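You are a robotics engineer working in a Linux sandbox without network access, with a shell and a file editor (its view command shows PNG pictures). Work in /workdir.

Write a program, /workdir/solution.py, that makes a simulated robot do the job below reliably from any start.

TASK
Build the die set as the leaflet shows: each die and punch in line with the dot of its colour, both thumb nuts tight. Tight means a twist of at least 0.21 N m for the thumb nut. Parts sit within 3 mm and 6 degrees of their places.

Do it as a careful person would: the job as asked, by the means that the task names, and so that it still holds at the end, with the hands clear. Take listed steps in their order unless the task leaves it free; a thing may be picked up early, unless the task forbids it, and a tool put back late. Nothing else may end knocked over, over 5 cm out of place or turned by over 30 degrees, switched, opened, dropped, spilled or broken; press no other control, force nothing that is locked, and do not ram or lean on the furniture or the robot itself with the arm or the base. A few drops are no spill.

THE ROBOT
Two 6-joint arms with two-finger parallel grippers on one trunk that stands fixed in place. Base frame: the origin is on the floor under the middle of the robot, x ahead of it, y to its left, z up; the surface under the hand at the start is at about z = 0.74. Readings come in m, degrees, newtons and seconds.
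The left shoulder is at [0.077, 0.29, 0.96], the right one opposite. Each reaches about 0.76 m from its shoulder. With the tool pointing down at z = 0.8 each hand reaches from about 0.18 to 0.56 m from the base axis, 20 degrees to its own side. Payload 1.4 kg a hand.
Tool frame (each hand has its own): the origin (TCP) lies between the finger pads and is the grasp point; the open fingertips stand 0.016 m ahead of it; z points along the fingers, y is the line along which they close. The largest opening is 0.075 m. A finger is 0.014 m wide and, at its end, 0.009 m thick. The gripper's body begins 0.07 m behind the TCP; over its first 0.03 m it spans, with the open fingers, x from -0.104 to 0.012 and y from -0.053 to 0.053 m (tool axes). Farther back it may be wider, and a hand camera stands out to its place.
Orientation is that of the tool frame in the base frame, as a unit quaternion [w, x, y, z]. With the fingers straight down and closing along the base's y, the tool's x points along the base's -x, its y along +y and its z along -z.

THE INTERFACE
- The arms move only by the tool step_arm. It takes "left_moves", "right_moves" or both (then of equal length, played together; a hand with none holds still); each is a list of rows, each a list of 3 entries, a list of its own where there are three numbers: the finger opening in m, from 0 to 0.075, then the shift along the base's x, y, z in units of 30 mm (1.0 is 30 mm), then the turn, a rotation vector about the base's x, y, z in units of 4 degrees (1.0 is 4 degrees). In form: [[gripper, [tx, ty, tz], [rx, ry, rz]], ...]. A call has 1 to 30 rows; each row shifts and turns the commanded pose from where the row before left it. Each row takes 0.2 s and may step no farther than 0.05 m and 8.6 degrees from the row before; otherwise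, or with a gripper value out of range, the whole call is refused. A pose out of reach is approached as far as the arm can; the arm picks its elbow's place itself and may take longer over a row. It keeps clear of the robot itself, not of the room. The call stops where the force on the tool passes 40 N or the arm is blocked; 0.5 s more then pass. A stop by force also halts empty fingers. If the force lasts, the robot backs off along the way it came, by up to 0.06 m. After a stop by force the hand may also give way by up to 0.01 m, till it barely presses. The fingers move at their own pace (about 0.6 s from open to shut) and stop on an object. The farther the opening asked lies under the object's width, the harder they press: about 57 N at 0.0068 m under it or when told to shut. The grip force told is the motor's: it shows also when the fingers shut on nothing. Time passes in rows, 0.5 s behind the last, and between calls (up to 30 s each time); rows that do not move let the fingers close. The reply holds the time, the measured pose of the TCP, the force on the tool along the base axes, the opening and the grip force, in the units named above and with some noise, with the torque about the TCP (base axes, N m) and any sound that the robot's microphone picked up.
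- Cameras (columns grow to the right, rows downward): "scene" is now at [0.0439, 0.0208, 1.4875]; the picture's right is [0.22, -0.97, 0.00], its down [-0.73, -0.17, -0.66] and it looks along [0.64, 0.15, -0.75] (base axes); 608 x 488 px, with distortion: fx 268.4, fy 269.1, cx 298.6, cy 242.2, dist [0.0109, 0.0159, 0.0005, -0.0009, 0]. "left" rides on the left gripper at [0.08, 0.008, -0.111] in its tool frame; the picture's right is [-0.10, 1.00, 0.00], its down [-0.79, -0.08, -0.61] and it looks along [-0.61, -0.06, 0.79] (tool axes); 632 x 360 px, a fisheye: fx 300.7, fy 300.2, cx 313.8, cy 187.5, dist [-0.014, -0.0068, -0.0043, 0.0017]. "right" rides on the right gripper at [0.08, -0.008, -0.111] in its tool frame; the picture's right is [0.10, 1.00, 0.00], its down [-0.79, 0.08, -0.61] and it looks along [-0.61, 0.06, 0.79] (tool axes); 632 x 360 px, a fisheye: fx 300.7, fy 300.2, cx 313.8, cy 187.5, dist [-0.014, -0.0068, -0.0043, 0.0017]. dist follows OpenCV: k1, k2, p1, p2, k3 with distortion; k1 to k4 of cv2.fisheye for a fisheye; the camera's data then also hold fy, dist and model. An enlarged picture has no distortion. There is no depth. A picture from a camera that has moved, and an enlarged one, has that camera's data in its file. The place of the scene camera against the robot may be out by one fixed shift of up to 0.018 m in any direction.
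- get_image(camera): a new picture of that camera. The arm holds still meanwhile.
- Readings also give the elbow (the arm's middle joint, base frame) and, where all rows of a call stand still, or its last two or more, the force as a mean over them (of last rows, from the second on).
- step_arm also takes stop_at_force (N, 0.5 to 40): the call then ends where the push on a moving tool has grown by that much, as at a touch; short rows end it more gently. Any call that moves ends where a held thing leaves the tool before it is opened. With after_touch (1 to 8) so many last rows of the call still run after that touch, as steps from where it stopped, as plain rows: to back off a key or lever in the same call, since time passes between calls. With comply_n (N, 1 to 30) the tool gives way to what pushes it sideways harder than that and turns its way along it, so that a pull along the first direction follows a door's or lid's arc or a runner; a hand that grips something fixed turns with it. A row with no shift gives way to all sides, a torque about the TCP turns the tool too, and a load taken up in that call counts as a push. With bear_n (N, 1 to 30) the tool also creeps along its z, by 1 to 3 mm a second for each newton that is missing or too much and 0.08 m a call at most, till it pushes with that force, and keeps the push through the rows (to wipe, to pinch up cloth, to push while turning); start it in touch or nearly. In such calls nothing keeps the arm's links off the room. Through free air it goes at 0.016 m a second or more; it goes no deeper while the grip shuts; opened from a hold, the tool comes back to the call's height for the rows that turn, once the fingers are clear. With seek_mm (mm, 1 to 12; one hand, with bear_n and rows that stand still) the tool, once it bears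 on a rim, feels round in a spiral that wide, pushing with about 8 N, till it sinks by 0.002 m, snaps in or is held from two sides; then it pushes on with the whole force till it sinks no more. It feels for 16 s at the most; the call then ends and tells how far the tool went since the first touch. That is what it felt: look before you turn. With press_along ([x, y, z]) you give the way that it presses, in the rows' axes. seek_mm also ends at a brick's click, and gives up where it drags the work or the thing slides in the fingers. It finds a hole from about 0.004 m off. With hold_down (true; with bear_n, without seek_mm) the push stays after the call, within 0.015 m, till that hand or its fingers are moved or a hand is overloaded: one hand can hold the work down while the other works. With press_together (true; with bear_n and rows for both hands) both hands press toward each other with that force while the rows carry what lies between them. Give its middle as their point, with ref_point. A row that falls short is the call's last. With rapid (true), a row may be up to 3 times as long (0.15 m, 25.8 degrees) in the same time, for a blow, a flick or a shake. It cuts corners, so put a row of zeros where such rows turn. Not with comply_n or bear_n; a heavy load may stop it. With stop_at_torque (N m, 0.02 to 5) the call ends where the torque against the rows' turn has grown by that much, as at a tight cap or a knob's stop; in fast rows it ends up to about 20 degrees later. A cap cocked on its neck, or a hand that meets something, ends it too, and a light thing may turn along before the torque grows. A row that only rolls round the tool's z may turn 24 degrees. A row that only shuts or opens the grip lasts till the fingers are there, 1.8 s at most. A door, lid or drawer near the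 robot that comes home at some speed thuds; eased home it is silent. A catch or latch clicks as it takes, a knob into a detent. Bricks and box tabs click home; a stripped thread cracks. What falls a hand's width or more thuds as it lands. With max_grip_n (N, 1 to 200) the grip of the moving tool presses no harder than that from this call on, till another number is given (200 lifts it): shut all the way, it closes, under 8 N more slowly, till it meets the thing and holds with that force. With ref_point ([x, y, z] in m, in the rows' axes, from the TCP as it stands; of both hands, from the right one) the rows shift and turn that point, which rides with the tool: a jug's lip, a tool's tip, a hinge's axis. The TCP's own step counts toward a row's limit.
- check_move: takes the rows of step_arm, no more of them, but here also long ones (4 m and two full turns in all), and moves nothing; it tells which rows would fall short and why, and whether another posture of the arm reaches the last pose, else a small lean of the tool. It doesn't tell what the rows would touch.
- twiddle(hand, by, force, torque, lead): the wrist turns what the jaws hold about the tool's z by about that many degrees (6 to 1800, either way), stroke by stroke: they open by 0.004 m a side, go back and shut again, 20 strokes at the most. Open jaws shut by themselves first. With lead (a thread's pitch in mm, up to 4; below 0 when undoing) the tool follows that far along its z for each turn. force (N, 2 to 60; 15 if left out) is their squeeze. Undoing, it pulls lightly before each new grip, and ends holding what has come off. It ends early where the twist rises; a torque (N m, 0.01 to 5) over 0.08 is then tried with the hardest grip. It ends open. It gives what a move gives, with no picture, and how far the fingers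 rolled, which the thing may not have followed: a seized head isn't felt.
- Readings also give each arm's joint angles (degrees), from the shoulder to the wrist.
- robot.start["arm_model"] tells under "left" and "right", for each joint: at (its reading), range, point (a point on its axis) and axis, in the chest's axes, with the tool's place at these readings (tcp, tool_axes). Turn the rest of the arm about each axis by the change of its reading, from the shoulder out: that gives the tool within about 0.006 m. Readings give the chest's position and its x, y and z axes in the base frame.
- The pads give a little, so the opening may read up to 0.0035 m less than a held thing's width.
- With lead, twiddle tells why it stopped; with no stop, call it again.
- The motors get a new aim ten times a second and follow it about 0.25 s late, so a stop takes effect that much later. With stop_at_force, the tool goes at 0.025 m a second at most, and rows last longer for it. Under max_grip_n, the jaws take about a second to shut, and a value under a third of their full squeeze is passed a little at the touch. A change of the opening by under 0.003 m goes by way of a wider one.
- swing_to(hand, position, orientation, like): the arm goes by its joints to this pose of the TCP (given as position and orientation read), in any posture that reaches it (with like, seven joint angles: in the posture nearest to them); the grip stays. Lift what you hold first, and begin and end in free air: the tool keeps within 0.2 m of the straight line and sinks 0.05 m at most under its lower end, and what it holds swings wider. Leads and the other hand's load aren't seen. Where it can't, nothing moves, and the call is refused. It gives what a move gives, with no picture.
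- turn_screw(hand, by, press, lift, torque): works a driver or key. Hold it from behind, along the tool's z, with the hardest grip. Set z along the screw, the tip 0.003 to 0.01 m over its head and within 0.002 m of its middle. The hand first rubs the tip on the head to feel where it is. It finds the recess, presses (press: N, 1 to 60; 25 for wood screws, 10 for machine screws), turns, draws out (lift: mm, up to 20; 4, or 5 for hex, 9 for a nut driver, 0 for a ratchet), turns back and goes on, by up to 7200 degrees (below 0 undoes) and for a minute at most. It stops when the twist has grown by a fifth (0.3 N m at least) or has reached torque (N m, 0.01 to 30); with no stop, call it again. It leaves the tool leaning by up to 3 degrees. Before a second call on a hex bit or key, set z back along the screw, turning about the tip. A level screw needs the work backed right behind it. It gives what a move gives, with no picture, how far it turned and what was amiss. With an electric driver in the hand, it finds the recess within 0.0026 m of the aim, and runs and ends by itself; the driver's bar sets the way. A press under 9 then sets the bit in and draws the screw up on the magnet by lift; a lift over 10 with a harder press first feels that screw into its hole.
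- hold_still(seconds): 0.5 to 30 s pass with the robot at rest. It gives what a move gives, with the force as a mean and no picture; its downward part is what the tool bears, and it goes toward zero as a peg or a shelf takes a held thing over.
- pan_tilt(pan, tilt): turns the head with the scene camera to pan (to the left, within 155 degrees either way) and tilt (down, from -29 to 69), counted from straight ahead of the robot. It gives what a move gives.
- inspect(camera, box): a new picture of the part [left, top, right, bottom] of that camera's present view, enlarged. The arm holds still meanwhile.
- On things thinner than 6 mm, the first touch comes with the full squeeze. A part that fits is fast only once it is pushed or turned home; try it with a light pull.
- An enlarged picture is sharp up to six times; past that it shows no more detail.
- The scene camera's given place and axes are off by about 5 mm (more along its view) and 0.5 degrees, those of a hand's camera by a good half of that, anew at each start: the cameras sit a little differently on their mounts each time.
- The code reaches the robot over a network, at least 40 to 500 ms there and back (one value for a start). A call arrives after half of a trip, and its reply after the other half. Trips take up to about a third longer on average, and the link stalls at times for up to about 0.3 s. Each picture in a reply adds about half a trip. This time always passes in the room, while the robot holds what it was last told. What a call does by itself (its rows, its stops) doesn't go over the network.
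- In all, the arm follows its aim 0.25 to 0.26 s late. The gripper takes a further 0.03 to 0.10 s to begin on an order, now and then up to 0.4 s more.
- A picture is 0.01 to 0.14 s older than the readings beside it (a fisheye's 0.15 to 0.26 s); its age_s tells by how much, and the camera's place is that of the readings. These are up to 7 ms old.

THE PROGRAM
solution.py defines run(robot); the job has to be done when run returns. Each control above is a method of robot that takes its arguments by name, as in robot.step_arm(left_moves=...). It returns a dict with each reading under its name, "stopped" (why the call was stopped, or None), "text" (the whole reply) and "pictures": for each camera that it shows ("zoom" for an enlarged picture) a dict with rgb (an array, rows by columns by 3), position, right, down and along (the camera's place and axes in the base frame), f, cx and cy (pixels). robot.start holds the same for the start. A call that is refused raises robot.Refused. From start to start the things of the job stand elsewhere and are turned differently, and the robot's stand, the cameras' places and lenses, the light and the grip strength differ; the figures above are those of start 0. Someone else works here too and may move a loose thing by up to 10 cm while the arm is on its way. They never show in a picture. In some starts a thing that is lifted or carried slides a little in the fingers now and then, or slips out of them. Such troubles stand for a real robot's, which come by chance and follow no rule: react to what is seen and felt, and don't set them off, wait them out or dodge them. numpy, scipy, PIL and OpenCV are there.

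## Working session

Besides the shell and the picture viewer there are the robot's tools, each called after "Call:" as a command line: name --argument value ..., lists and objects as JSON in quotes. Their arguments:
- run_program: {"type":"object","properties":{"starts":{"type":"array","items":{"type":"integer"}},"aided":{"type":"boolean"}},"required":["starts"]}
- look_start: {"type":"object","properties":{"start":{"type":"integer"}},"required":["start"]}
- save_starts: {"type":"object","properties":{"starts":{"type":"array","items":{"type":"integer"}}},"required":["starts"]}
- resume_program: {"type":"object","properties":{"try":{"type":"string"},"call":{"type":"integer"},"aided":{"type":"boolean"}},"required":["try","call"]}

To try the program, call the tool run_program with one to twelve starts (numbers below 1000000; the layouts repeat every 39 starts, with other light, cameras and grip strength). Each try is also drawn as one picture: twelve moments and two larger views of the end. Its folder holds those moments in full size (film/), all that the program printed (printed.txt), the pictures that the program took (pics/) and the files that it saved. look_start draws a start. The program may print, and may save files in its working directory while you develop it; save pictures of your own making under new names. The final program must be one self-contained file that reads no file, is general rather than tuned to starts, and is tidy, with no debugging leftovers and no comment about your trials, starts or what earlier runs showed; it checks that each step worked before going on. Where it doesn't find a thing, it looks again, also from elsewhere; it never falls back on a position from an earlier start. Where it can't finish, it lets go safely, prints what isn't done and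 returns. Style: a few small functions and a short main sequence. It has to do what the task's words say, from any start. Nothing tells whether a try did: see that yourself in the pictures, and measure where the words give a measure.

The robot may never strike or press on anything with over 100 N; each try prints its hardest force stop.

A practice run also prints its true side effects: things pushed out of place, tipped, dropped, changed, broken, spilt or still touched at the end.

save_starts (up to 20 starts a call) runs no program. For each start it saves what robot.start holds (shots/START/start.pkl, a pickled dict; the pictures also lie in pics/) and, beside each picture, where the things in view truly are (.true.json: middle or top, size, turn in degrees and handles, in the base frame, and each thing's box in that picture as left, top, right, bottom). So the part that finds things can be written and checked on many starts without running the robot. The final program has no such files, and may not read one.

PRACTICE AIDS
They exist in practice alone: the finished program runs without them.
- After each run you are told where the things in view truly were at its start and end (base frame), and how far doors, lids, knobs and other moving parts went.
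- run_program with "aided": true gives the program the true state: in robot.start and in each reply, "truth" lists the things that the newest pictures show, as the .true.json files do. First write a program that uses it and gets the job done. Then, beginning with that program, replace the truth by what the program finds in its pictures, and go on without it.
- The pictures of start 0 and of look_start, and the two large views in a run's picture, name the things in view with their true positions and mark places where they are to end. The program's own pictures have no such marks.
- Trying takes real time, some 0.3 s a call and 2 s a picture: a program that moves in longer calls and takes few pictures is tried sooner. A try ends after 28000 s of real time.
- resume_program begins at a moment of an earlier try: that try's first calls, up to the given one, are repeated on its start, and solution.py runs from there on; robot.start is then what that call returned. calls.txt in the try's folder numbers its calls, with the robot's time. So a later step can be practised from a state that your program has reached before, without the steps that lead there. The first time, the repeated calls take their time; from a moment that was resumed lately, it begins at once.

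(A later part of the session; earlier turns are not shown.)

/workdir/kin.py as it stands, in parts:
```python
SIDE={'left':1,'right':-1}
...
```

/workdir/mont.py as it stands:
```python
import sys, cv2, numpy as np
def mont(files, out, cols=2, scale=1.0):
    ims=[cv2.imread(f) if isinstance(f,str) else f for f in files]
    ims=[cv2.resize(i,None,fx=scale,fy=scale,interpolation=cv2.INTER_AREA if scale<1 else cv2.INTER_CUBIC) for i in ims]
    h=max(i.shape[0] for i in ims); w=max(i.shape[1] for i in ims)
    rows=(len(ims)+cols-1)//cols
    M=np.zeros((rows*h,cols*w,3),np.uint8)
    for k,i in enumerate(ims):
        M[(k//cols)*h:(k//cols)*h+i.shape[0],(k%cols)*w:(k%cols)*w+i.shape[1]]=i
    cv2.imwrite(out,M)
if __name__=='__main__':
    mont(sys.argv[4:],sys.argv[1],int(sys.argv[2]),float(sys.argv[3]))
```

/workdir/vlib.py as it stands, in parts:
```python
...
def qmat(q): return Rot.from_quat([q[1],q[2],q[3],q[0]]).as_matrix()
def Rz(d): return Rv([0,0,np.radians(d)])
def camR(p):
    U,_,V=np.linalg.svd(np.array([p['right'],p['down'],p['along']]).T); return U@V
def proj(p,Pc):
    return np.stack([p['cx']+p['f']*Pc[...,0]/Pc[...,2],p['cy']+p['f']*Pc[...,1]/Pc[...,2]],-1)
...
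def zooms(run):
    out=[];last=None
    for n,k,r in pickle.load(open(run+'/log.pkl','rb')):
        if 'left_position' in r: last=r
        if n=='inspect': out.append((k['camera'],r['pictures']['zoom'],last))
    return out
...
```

View /workdir/tmp/m.png

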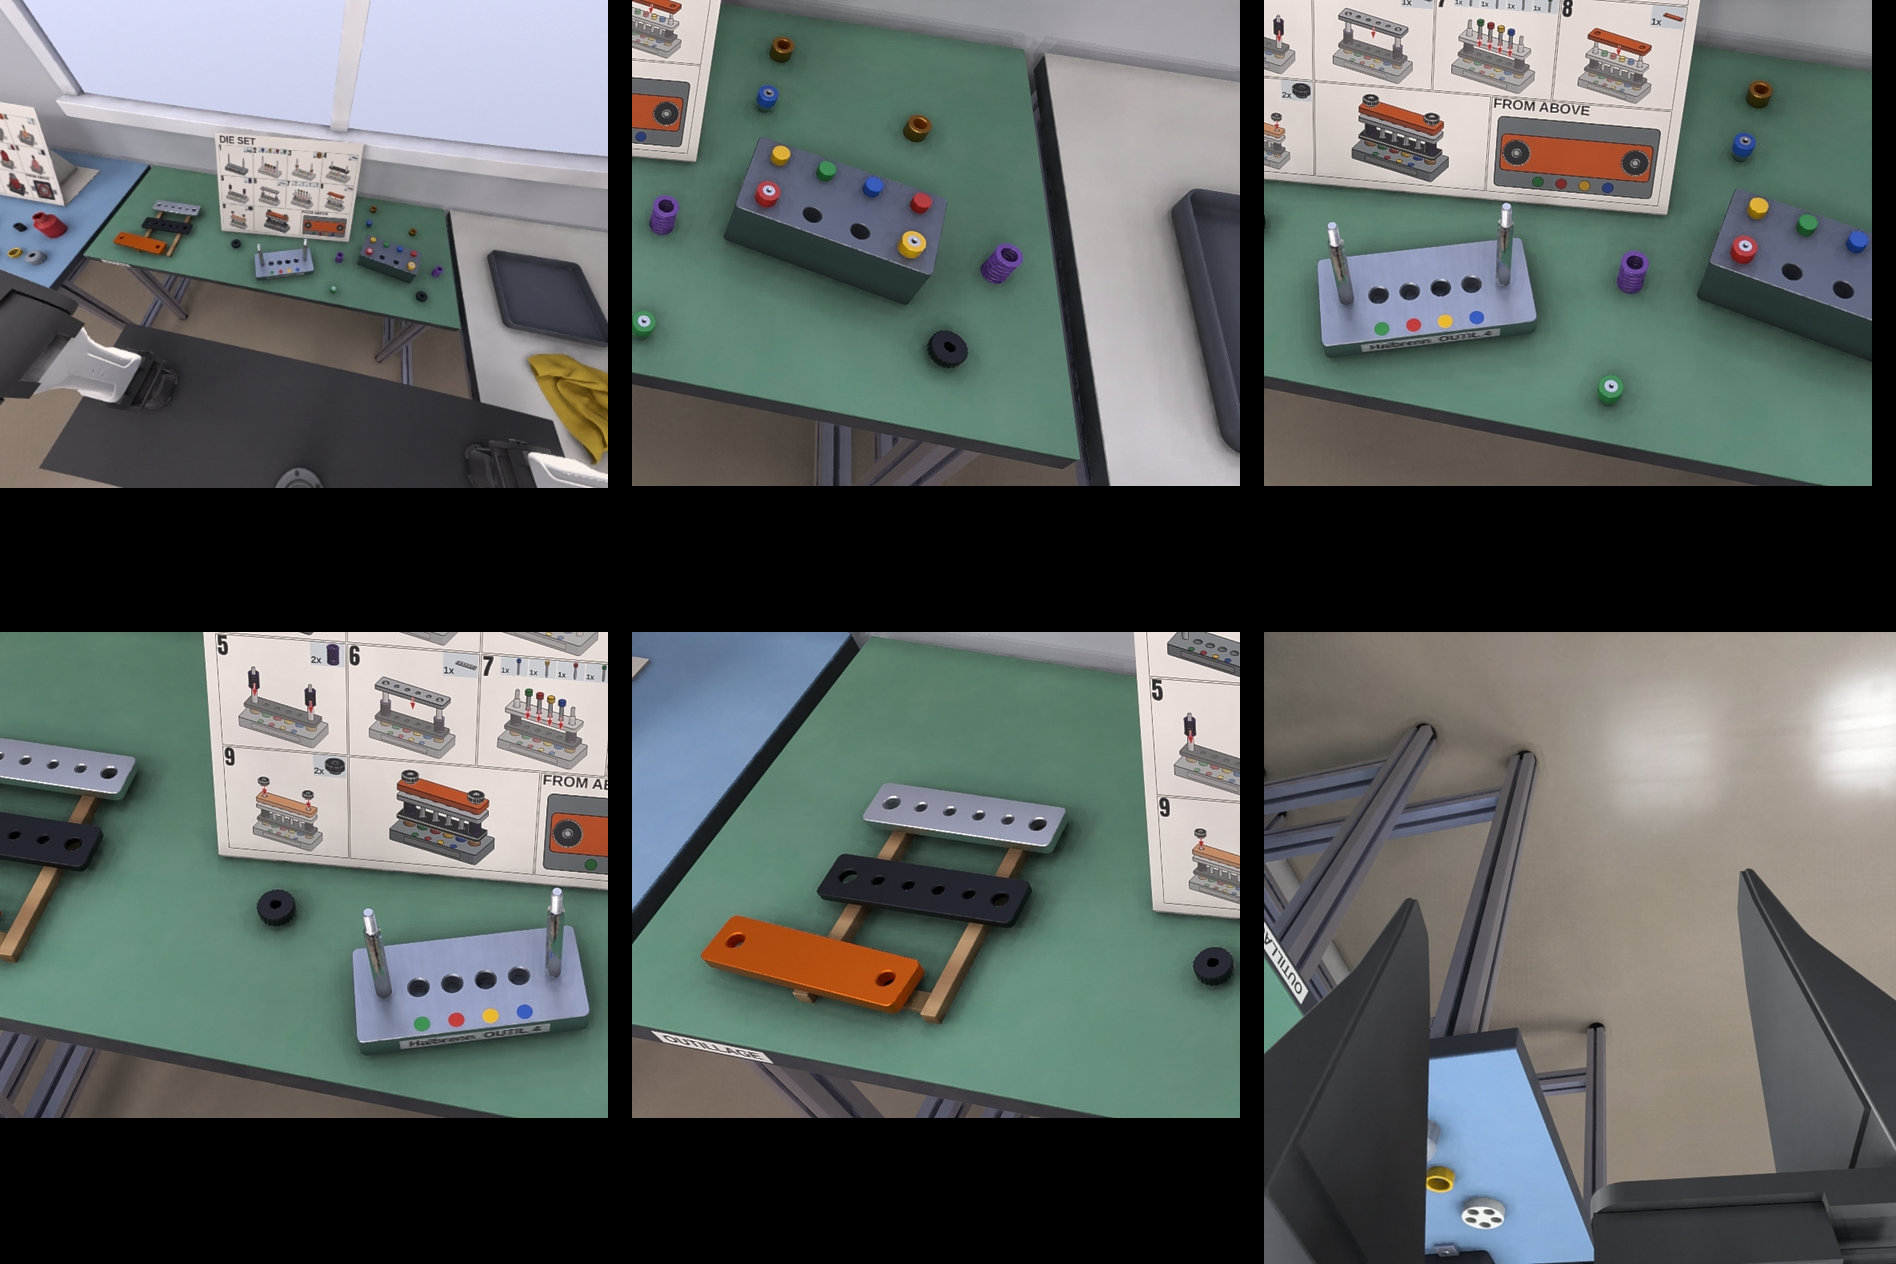

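View /workdir/tmp/m2.png

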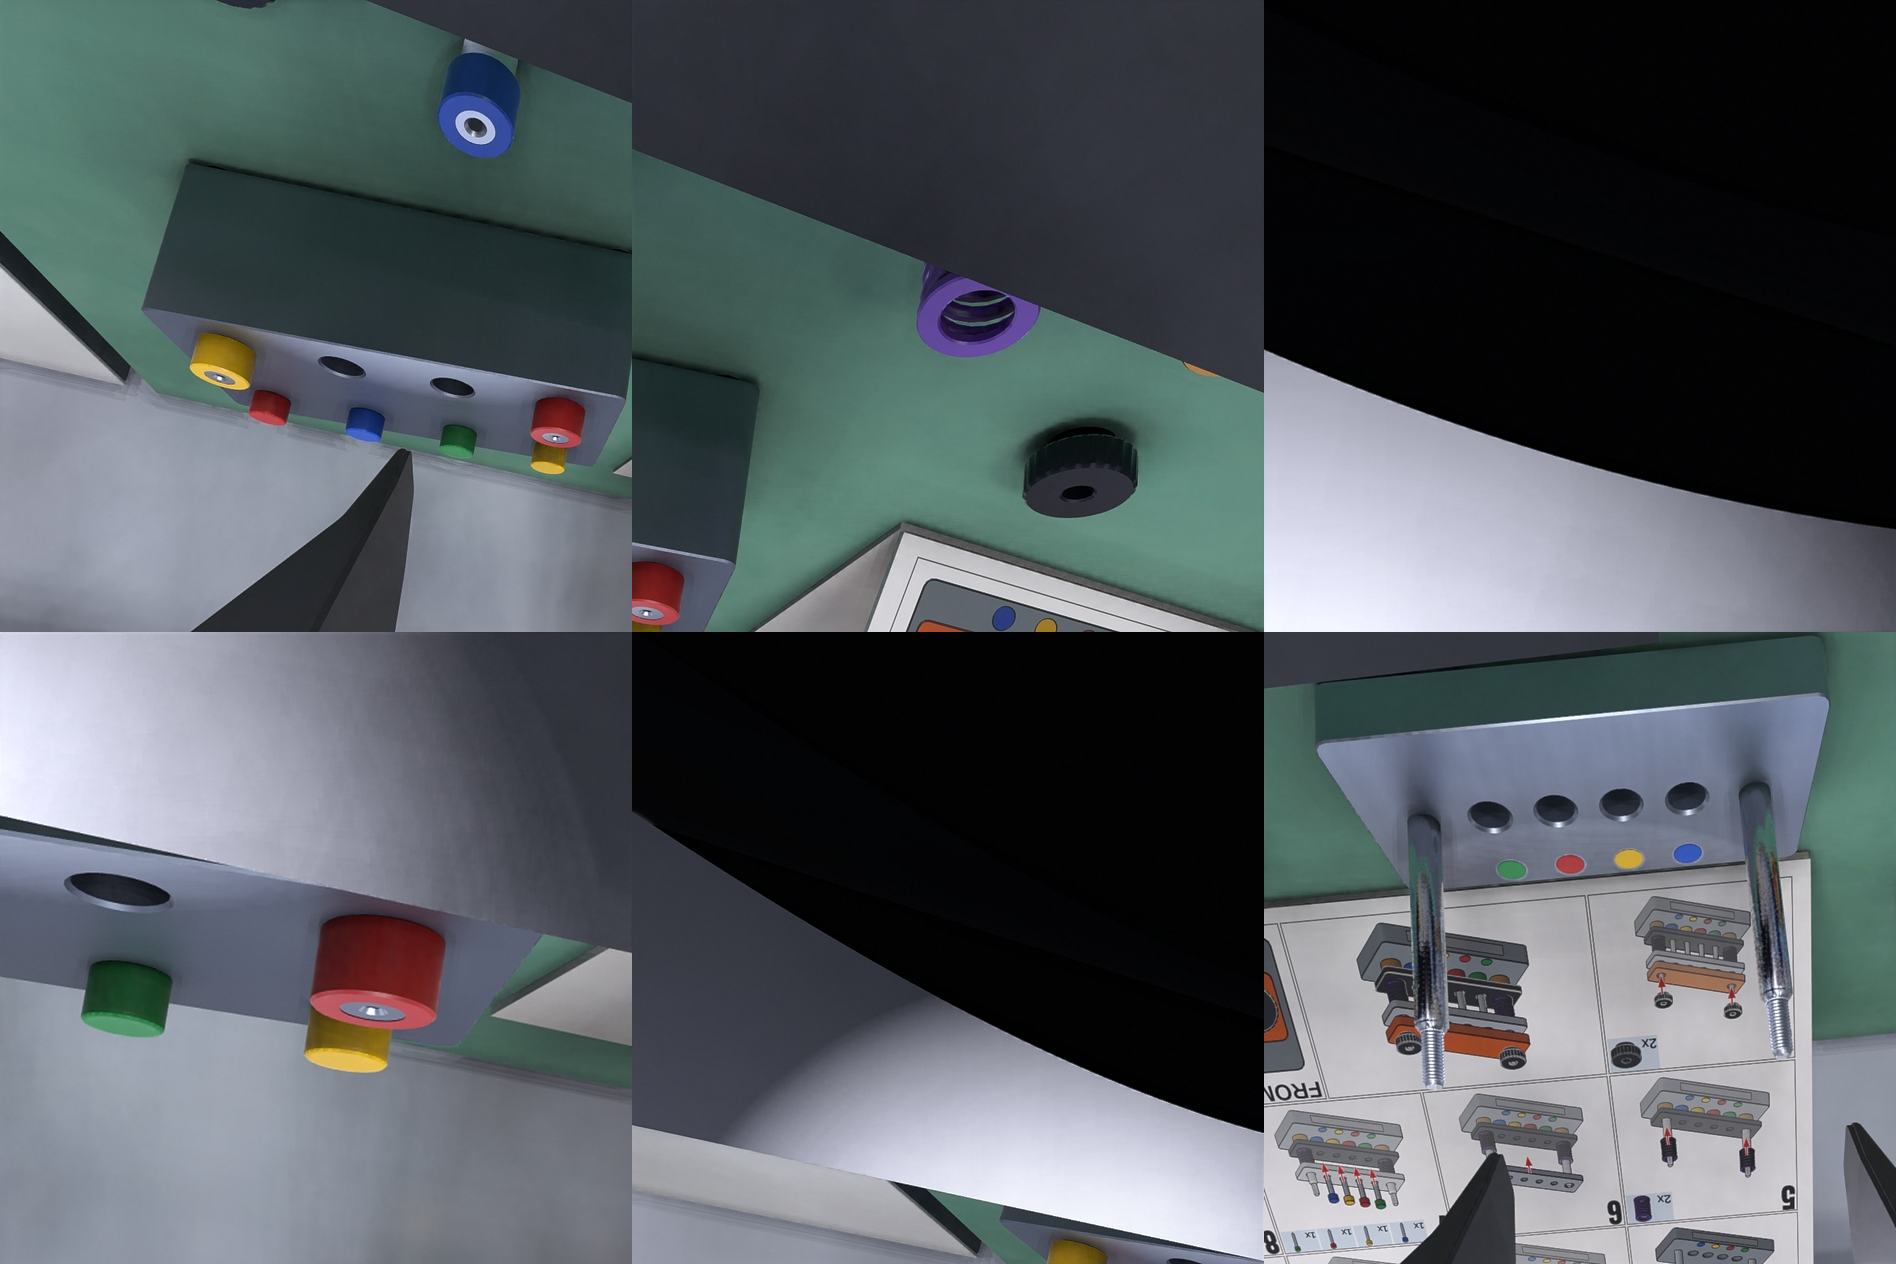

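```bash
cd /workdir && python3 mont.py tmp/m.png 4 0.75 runs/008_start*/pics/011_zoom.png; python3 - <<'E'
import pickle,json,glob,numpy as np
for s in range(20):
    T={}
    for f in glob.glob(f'shots/{s}/pics/*.true.json'):
        for t in json.load(open(f))['things']: T[t['name']]=t
    o=[]
    for n in ['die set base','black stripper plate','silver punch plate','orange top plate']:
        if n in T:
            t=T[n];c=t['centre'];az=np.degrees(np.arctan2(c[1]-.3,c[0]-.06))
            o.append(f"{n[:3]} r{np.hypot(c[0]-.06,c[1]-.3):.2f} rel{(t['yaw']-az+90)%180-90:4.0f} z{c[2]:.3f} t{t['tilt']}")
    print(s,' | '.join(o))
E
```

```text
0 die r0.41 rel -48 z0.804 t0 | bla r0.51 rel  62 z0.756 t0 | sil r0.57 rel  66 z0.757 t0 | ora r0.47 rel  46 z0.758 t0
1 die r0.27 rel  66 z0.804 t0 | bla r0.45 rel  39 z0.756 t0 | sil r0.50 rel  46 z0.757 t0 | ora r0.40 rel  31 z0.758 t0
2 die r0.35 rel  54 z0.804 t0 | bla r0.41 rel  62 z0.756 t0 | sil r0.48 rel  66 z0.757 t0 | ora r0.35 rel  56 z0.758 t0
3 die r0.26 rel -59 z0.804 t0 | bla r0.44 rel  38 z0.756 t0 | sil r0.49 rel  45 z0.757 t0 | ora r0.30 rel  70 z0.752 t17
4 die r0.31 rel  75 z0.804 t0 | bla r0.50 rel  76 z0.756 t0 | sil r0.58 rel  78 z0.757 t0 | ora r0.41 rel  19 z0.746 t0
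5 die r0.34 rel  35 z0.804 t0 | bla r0.50 rel  71 z0.756 t0 | sil r0.57 rel  73 z0.757 t0 | ora r0.43 rel  67 z0.758 t0
6 die r0.24 rel  63 z0.804 t0 | bla r0.38 rel  60 z0.756 t0 | sil r0.45 rel  65 z0.757 t0 | ora r0.32 rel  53 z0.758 t0
7 die r0.30 rel  49 z0.804 t0 | bla r0.45 rel  59 z0.756 t0 | sil r0.52 rel  63 z0.757 t0 | ora r0.41 rel  33 z0.754 t25
8 die r0.24 rel  68 z0.804 t0 | bla r0.40 rel  48 z0.756 t0 | sil r0.45 rel  55 z0.757 t0 | ora r0.37 rel  44 z0.758 t0
9 die r0.40 rel -49 z0.804 t0 | bla r0.44 rel  57 z0.756 t0 | sil r0.50 rel  62 z0.757 t0 | ora r0.26 rel  81 z0.746 t0
10 die r0.35 rel   2 z0.804 t0 | bla r0.46 rel  85 z0.756 t0 | sil r0.53 rel  86 z0.757 t0 | ora r0.29 rel   5 z0.746 t0
11 die r0.35 rel -47 z0.804 t0 | bla r0.41 rel  68 z0.756 t0 | sil r0.48 rel  71 z0.757 t0 | ora r0.31 rel -84 z0.757 t7
12 die r0.40 rel -84 z0.804 t0 | bla r0.46 rel  71 z0.756 t0 | sil r0.54 rel  73 z0.757 t0 | ora r0.41 rel  38 z0.756 t7
13 die r0.45 rel -68 z0.804 t0 | bla r0.45 rel  86 z0.756 t0 | sil r0.52 rel  87 z0.757 t0 | ora r0.36 rel  71 z0.758 t5
14 die r0.32 rel -74 z0.804 t0 | bla r0.45 rel  74 z0.756 t0 | sil r0.53 rel  76 z0.757 t0 | ora r0.30 rel  60 z0.749 t3
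15 die r0.32 rel -64 z0.804 t0 | bla r0.33 rel  68 z0.756 t0 | sil r0.41 rel  72 z0.757 t0 | ora r0.27 rel  62 z0.758 t0
16 die r0.40 rel -89 z0.804 t0 | bla r0.57 rel  62 z0.756 t0 | sil r0.64 rel  65 z0.757 t0 | ora r0.53 rel  44 z0.758 t0
17 die r0.41 rel -62 z0.804 t0 | bla r0.43 rel  47 z0.756 t0 | sil r0.49 rel  53 z0.757 t0 | ora r0.38 rel  39 z0.758 t0
18 die r0.28 rel  74 z0.804 t0 | bla r0.48 rel  89 z0.756 t0 | sil r0.55 rel  89 z0.757 t0 | ora r0.41 rel  75 z0.758 t0
19 die r0.40 rel -52 z0.804 t0 | bla r0.45 rel  55 z0.756 t0 | sil r0.51 rel  60 z0.757 t0 | ora r0.39 rel  48 z0.758 t0
```

View /workdir/tmp/m.png

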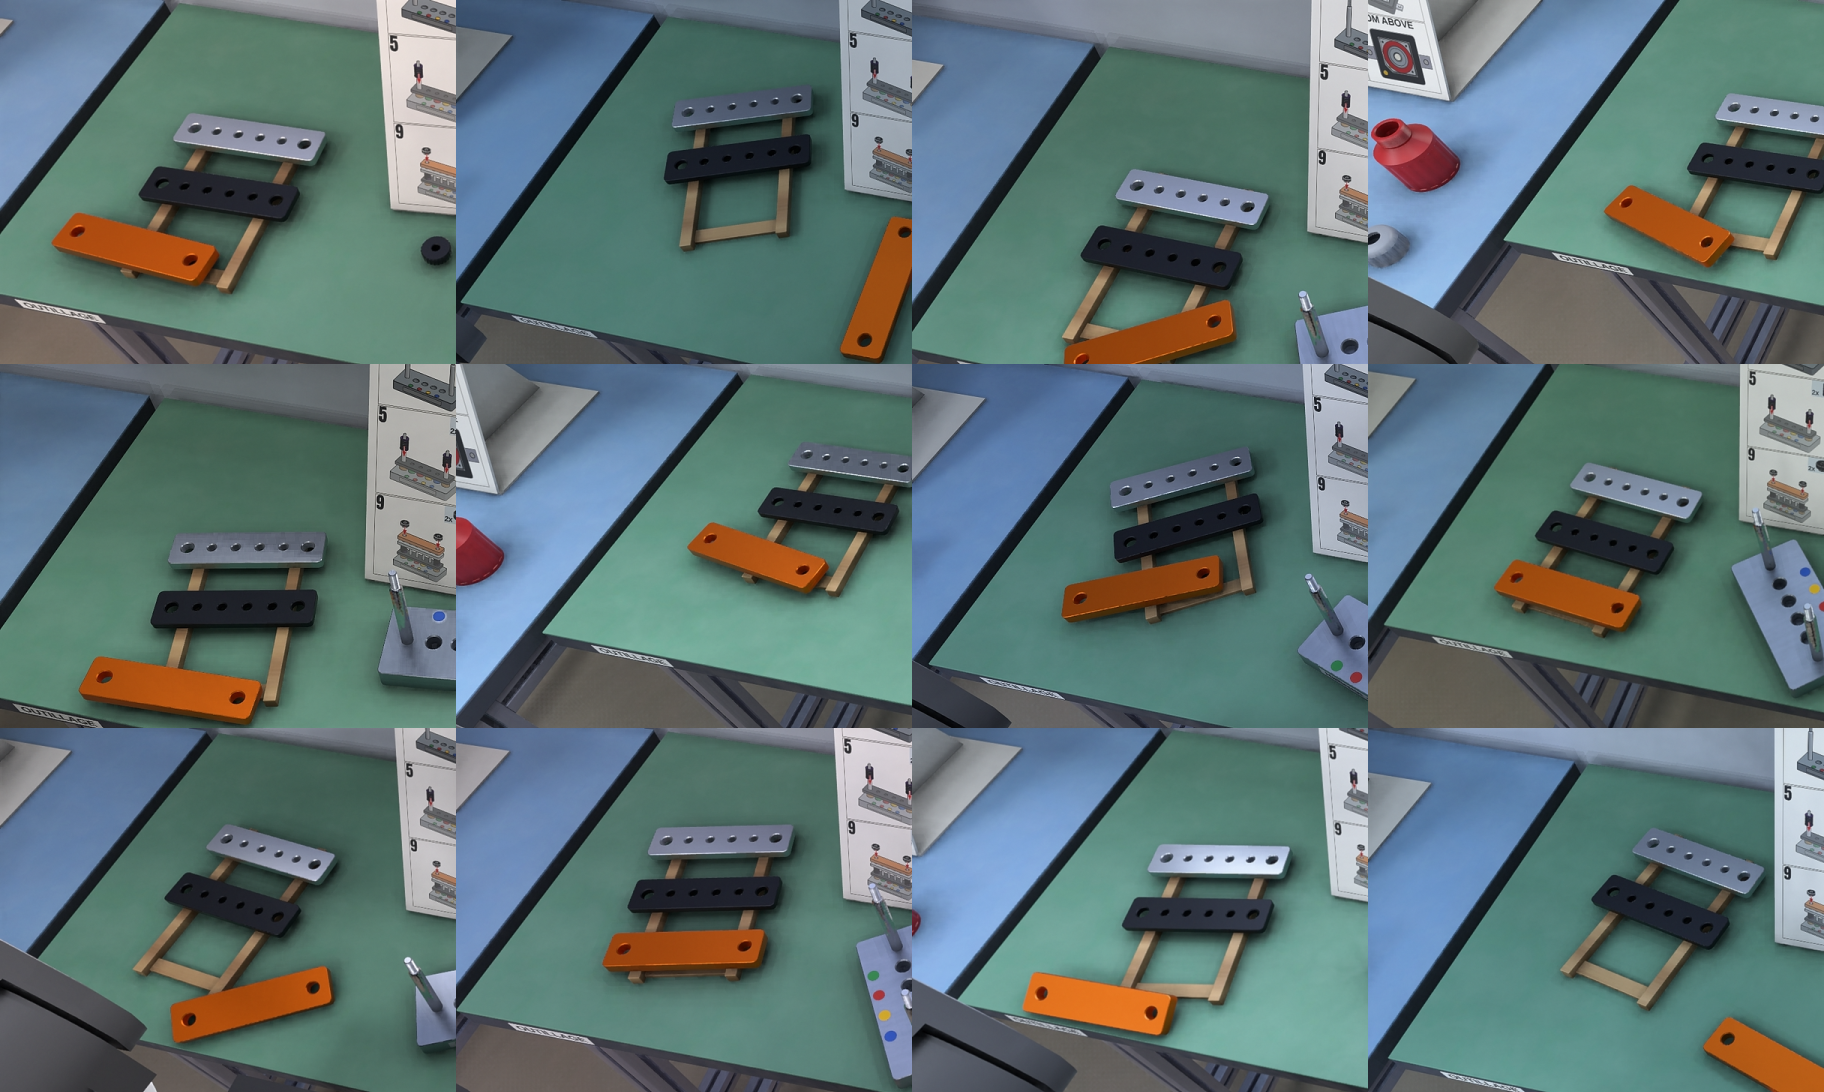

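```bash
cd /workdir && cat > s1.py <<'E'
from vlib import *
import glob
S={}
for run in sorted(glob.glob('runs/008_*')):
    L=pickle.load(open(run+'/log.pkl','rb'));T=L[0][2]['truth']
    Z=[r['pictures']['zoom'] for n,k,r in L if n=='inspect' and k['camera']=='scene']
    def col(P):
        best=None
        for p in Z:
            u=proj(p,(np.array(P)-p['position'])@camR(p));m=min(u[0],u[1],607-u[0],485-u[1])
            if best is None or m>best[0]: best=(m,p,u)
        m,p,u=best
        return p,u,m
    # camera shift from red die
    t=[t for t in T if t['name']=='yellow die'][0];p,u,m=col(np.array(t['centre'])+[0,0,.008])
    hsv=cv2.cvtColor(p['rgb'],cv2.COLOR_RGB2HSV_FULL).astype(float);mk=(hsv[...,0]>20)&(hsv[...,0]<45)&(hsv[...,1]>130)
    yy,xx=np.nonzero(mk);k=np.hypot(xx-u[0],yy-u[1])<35;off=(np.array([xx[k].mean(),yy[k].mean()])-u)/p['f']
    h=cv2.cvtColor(Z[3]['rgb'],cv2.COLOR_RGB2HSV_FULL).reshape(-1,3).astype(float);g=(h[:,0]>85)&(h[:,0]<135)&(h[:,1]>50)
    tab=np.median(Z[3]['rgb'].reshape(-1,3)[g],0);print(run[8:],(off*1000).round(1),tab,np.percentile(h[g],[3,50,97],axis=0).T.ravel()*np.repeat([360/256,1/255,1],3))
    for t in T:
        c=np.array(t['centre']);c[2]=t['foot_top_z'][1];n=t['name'];a=np.radians(t['yaw'])
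        if 'base' in n: c[2]=.764;pts=[c+Rz(t['yaw'])@[x,.022,0] for x in(-.03,0,.03)]
        elif 'plate' in n: pts=[c+Rz(t['yaw'])@[x,y,0] for x in(-.03,0,.03) for y in (-.012,.012)]
        else: pts=[c+[x*t['size'][0]*.38,y*t['size'][0]*.38,0] for x,y in((1,0),(-1,0),(0,1),(0,-1))]
        v=[]
        for P in pts:
            p,u,m=col(P);u=u+off*p['f']
            if m>15: v.append(p['rgb'][int(u[1]+.5),int(u[0]+.5)])
        if v: S.setdefault(n,[]).append(np.median(v,0))
for n,v in S.items():
    h=cv2.cvtColor(np.array([v],np.float32)/255,cv2.COLOR_RGB2HSV)[0];h[:,0]=(h[:,0]+30)%360-30
    print(f'{n:22}',*[np.percentile(h[:,i],[0,15,50,85,100]).round(2 if i else 0) for i in range(3)])
E
python3 s1.py
```

```text
_start0 [ 4.7 -5. ] [ 95. 132. 114.] [146.25   151.875  156.0938   0.2431   0.2745   0.298   63.     132.     148.    ]
_start10 [  8.3 -15.8] [ 73. 113. 106.] [164.5312 167.3438 172.9688   0.3294   0.3569   0.3843  50.     113.     125.    ]
_start11 [11.3 15.9] [ 79. 115. 102.] [154.6875 160.3125 164.5312   0.2863   0.3176   0.3451  58.     115.     145.    ]
_start12 [ -2.7 -14.8] [ 96. 141. 125.] [156.0938 160.3125 164.5312   0.2784   0.3176   0.3412  61.     141.     165.    ]
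_start13 [-1.7 12. ] [ 77. 111.  95.] [147.6562 153.2812 160.3125   0.2706   0.3059   0.3412  45.     111.     142.    ]
_start16 [-2.7 12.5] [102. 151. 135.] [157.5    160.3125 164.5312   0.2863   0.3176   0.349   60.     151.     174.    ]
_start18 [ -7.9 -16.2] [ 76. 116. 110.] [167.3438 171.5625 175.7812   0.3176   0.349    0.3765  52.     116.     132.    ]
_start2 [  6.8 -11.3] [ 76. 115.  98.] [151.875  156.0938 165.9375   0.2941   0.3373   0.3608  49.     115.     139.    ]
_start3 [22.4 -8.5] [ 76. 109.  98.] [154.6875 158.9062 163.125    0.2667   0.302    0.3294  57.     109.     132.    ]
_start5 [-14.2 -18.3] [ 85. 122. 113.] [158.9062 164.5312 168.75     0.2627   0.298    0.3255  58.     122.     138.    ]
_start7 [-1.7  2.7] [103. 151. 141.] [161.7188 167.3438 171.5625   0.2863   0.3176   0.3529  70.     151.     176.    ]
_start9 [7.  5.1] [ 82. 130. 123.] [167.3438 171.5625 174.375    0.3373   0.3647   0.3843  68.     130.     152.    ]
die set base           [198. 218. 220. 225. 226.] [0.07 0.19 0.28 0.31 0.36] [0.6  0.67 0.74 0.83 0.99]
green die              [139. 140. 143. 151. 161.] [0.35 0.42 0.5  0.57 0.65] [0.34 0.39 0.43 0.58 0.67]
green punch            [137. 142. 144. 156. 190.] [0.33 0.41 0.54 0.63 0.7 ] [0.28 0.35 0.4  0.47 0.52]
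red die                [-30.  -8.  -6.  -4.  -1.] [0.37 0.46 0.57 0.6  0.63] [0.38 0.48 0.59 0.64 0.73]
red punch              [-19.  -4.  -2.  -1. 276.] [0.15 0.44 0.67 0.71 0.75] [0.34 0.39 0.49 0.58 0.64]
yellow die             [43. 46. 49. 53. 54.] [0.43 0.6  0.65 0.7  0.76] [0.46 0.57 0.65 0.81 0.84]
yellow punch           [26. 42. 47. 50. 52.] [0.12 0.55 0.66 0.75 0.8 ] [0.35 0.43 0.61 0.68 0.8 ]
blue die               [209. 220. 222. 224. 225.] [0.45 0.58 0.67 0.74 0.78] [0.45 0.5  0.6  0.74 0.78]
blue punch             [219. 222. 223. 225. 226.] [0.35 0.6  0.71 0.78 0.79] [0.43 0.52 0.56 0.64 0.7 ]
black stripper plate   [159. 207. 222. 226. 231.] [0.23 0.25 0.29 0.39 0.44] [0.08 0.14 0.17 0.19 0.25]
silver punch plate     [192. 200. 216. 221. 234.] [0.12 0.18 0.2  0.27 0.29] [0.23 0.42 0.59 0.68 0.92]
orange top plate       [23. 24. 25. 26. 29.] [0.83 0.87 0.9  0.91 0.92] [0.5  0.57 0.68 0.72 0.91]
bronze spacer          [ 32.  34.  41.  66. 154.] [0.28 0.48 0.58 0.67 0.86] [0.16 0.22 0.31 0.53 0.65]
purple spring          [246. 254. 260. 263. 268.] [0.42 0.5  0.56 0.62 0.69] [0.3  0.34 0.44 0.55 0.67]
```

```bash
cd /workdir && cat > s2.py <<'E'
from vlib import *
from mont import mont
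ims=[]
for run in ['runs/008_start0','runs/008_start5']:
    L=pickle.load(open(run+'/log.pkl','rb'))
    Z=[(k['camera'],r['pictures']['zoom']) for n,k,r in L if n=='inspect' and k['camera']!='scene']
    for h,p in Z[1:]:
        im=(255*(p['rgb'][...,::-1]/255.)**0.6).astype(np.uint8); ims.append(im)
    s=L[0][2]
    for h in SIDE:
        p=s['pictures'][h];R=qmat(s[h+'_orientation']);print(h,(R.T@(p['position']-np.array(s[h+'_position']))).round(4),(R.T@camR(p)).round(4).tolist(),s[h+'_width'],p['position'],p['right'])
    print([(p['f'],p['cx'],p['cy']) for h,p in Z],L[-2][2]['left_width'])
cv2.imwrite('tmp/m.png',np.vstack([np.hstack(ims[:3]),np.hstack(ims[3:])]))
E
python3 s2.py
```

```text
left [ 0.0811  0.0078 -0.1126] [[-0.0981, -0.7875, -0.6085], [0.9952, -0.0781, -0.0593], [-0.0008, -0.6114, 0.7913]] 0.075 [0.2243 0.1441 1.0796] [0.1021 0.9948 0.0054]
right [ 0.0802 -0.0084 -0.111 ] [[0.0966, -0.7868, -0.6096], [0.9953, 0.0754, 0.0604], [-0.0016, -0.6126, 0.7904]] 0.075 [ 0.1885 -0.4655  1.1193] [-0.0927  0.9957 -0.01  ]
[(631.8, 312.6, 334.3), (631.8, 312.6, 334.3), (631.8, 312.6, 334.3), (631.8, 312.6, 334.3)] 0.0301
left [ 0.0798  0.0081 -0.1122] [[-0.0983, -0.7868, -0.6094], [0.9952, -0.0768, -0.0613], [0.0014, -0.6124, 0.7905]] 0.075 [0.207  0.179  1.1355] [ 0.0963  0.9953 -0.0093]
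right [ 0.0801 -0.0074 -0.1114] [[0.0975, -0.7876, -0.6084], [0.9952, 0.0775, 0.0592], [0.0006, -0.6113, 0.7914]] 0.075 [ 0.1918 -0.4549  1.1073] [-0.0975  0.9952 -0.0085]
[(631.8, 312.6, 334.3), (631.8, 312.6, 334.3), (631.8, 312.6, 334.3), (631.8, 312.6, 334.3)] 0.0301
```

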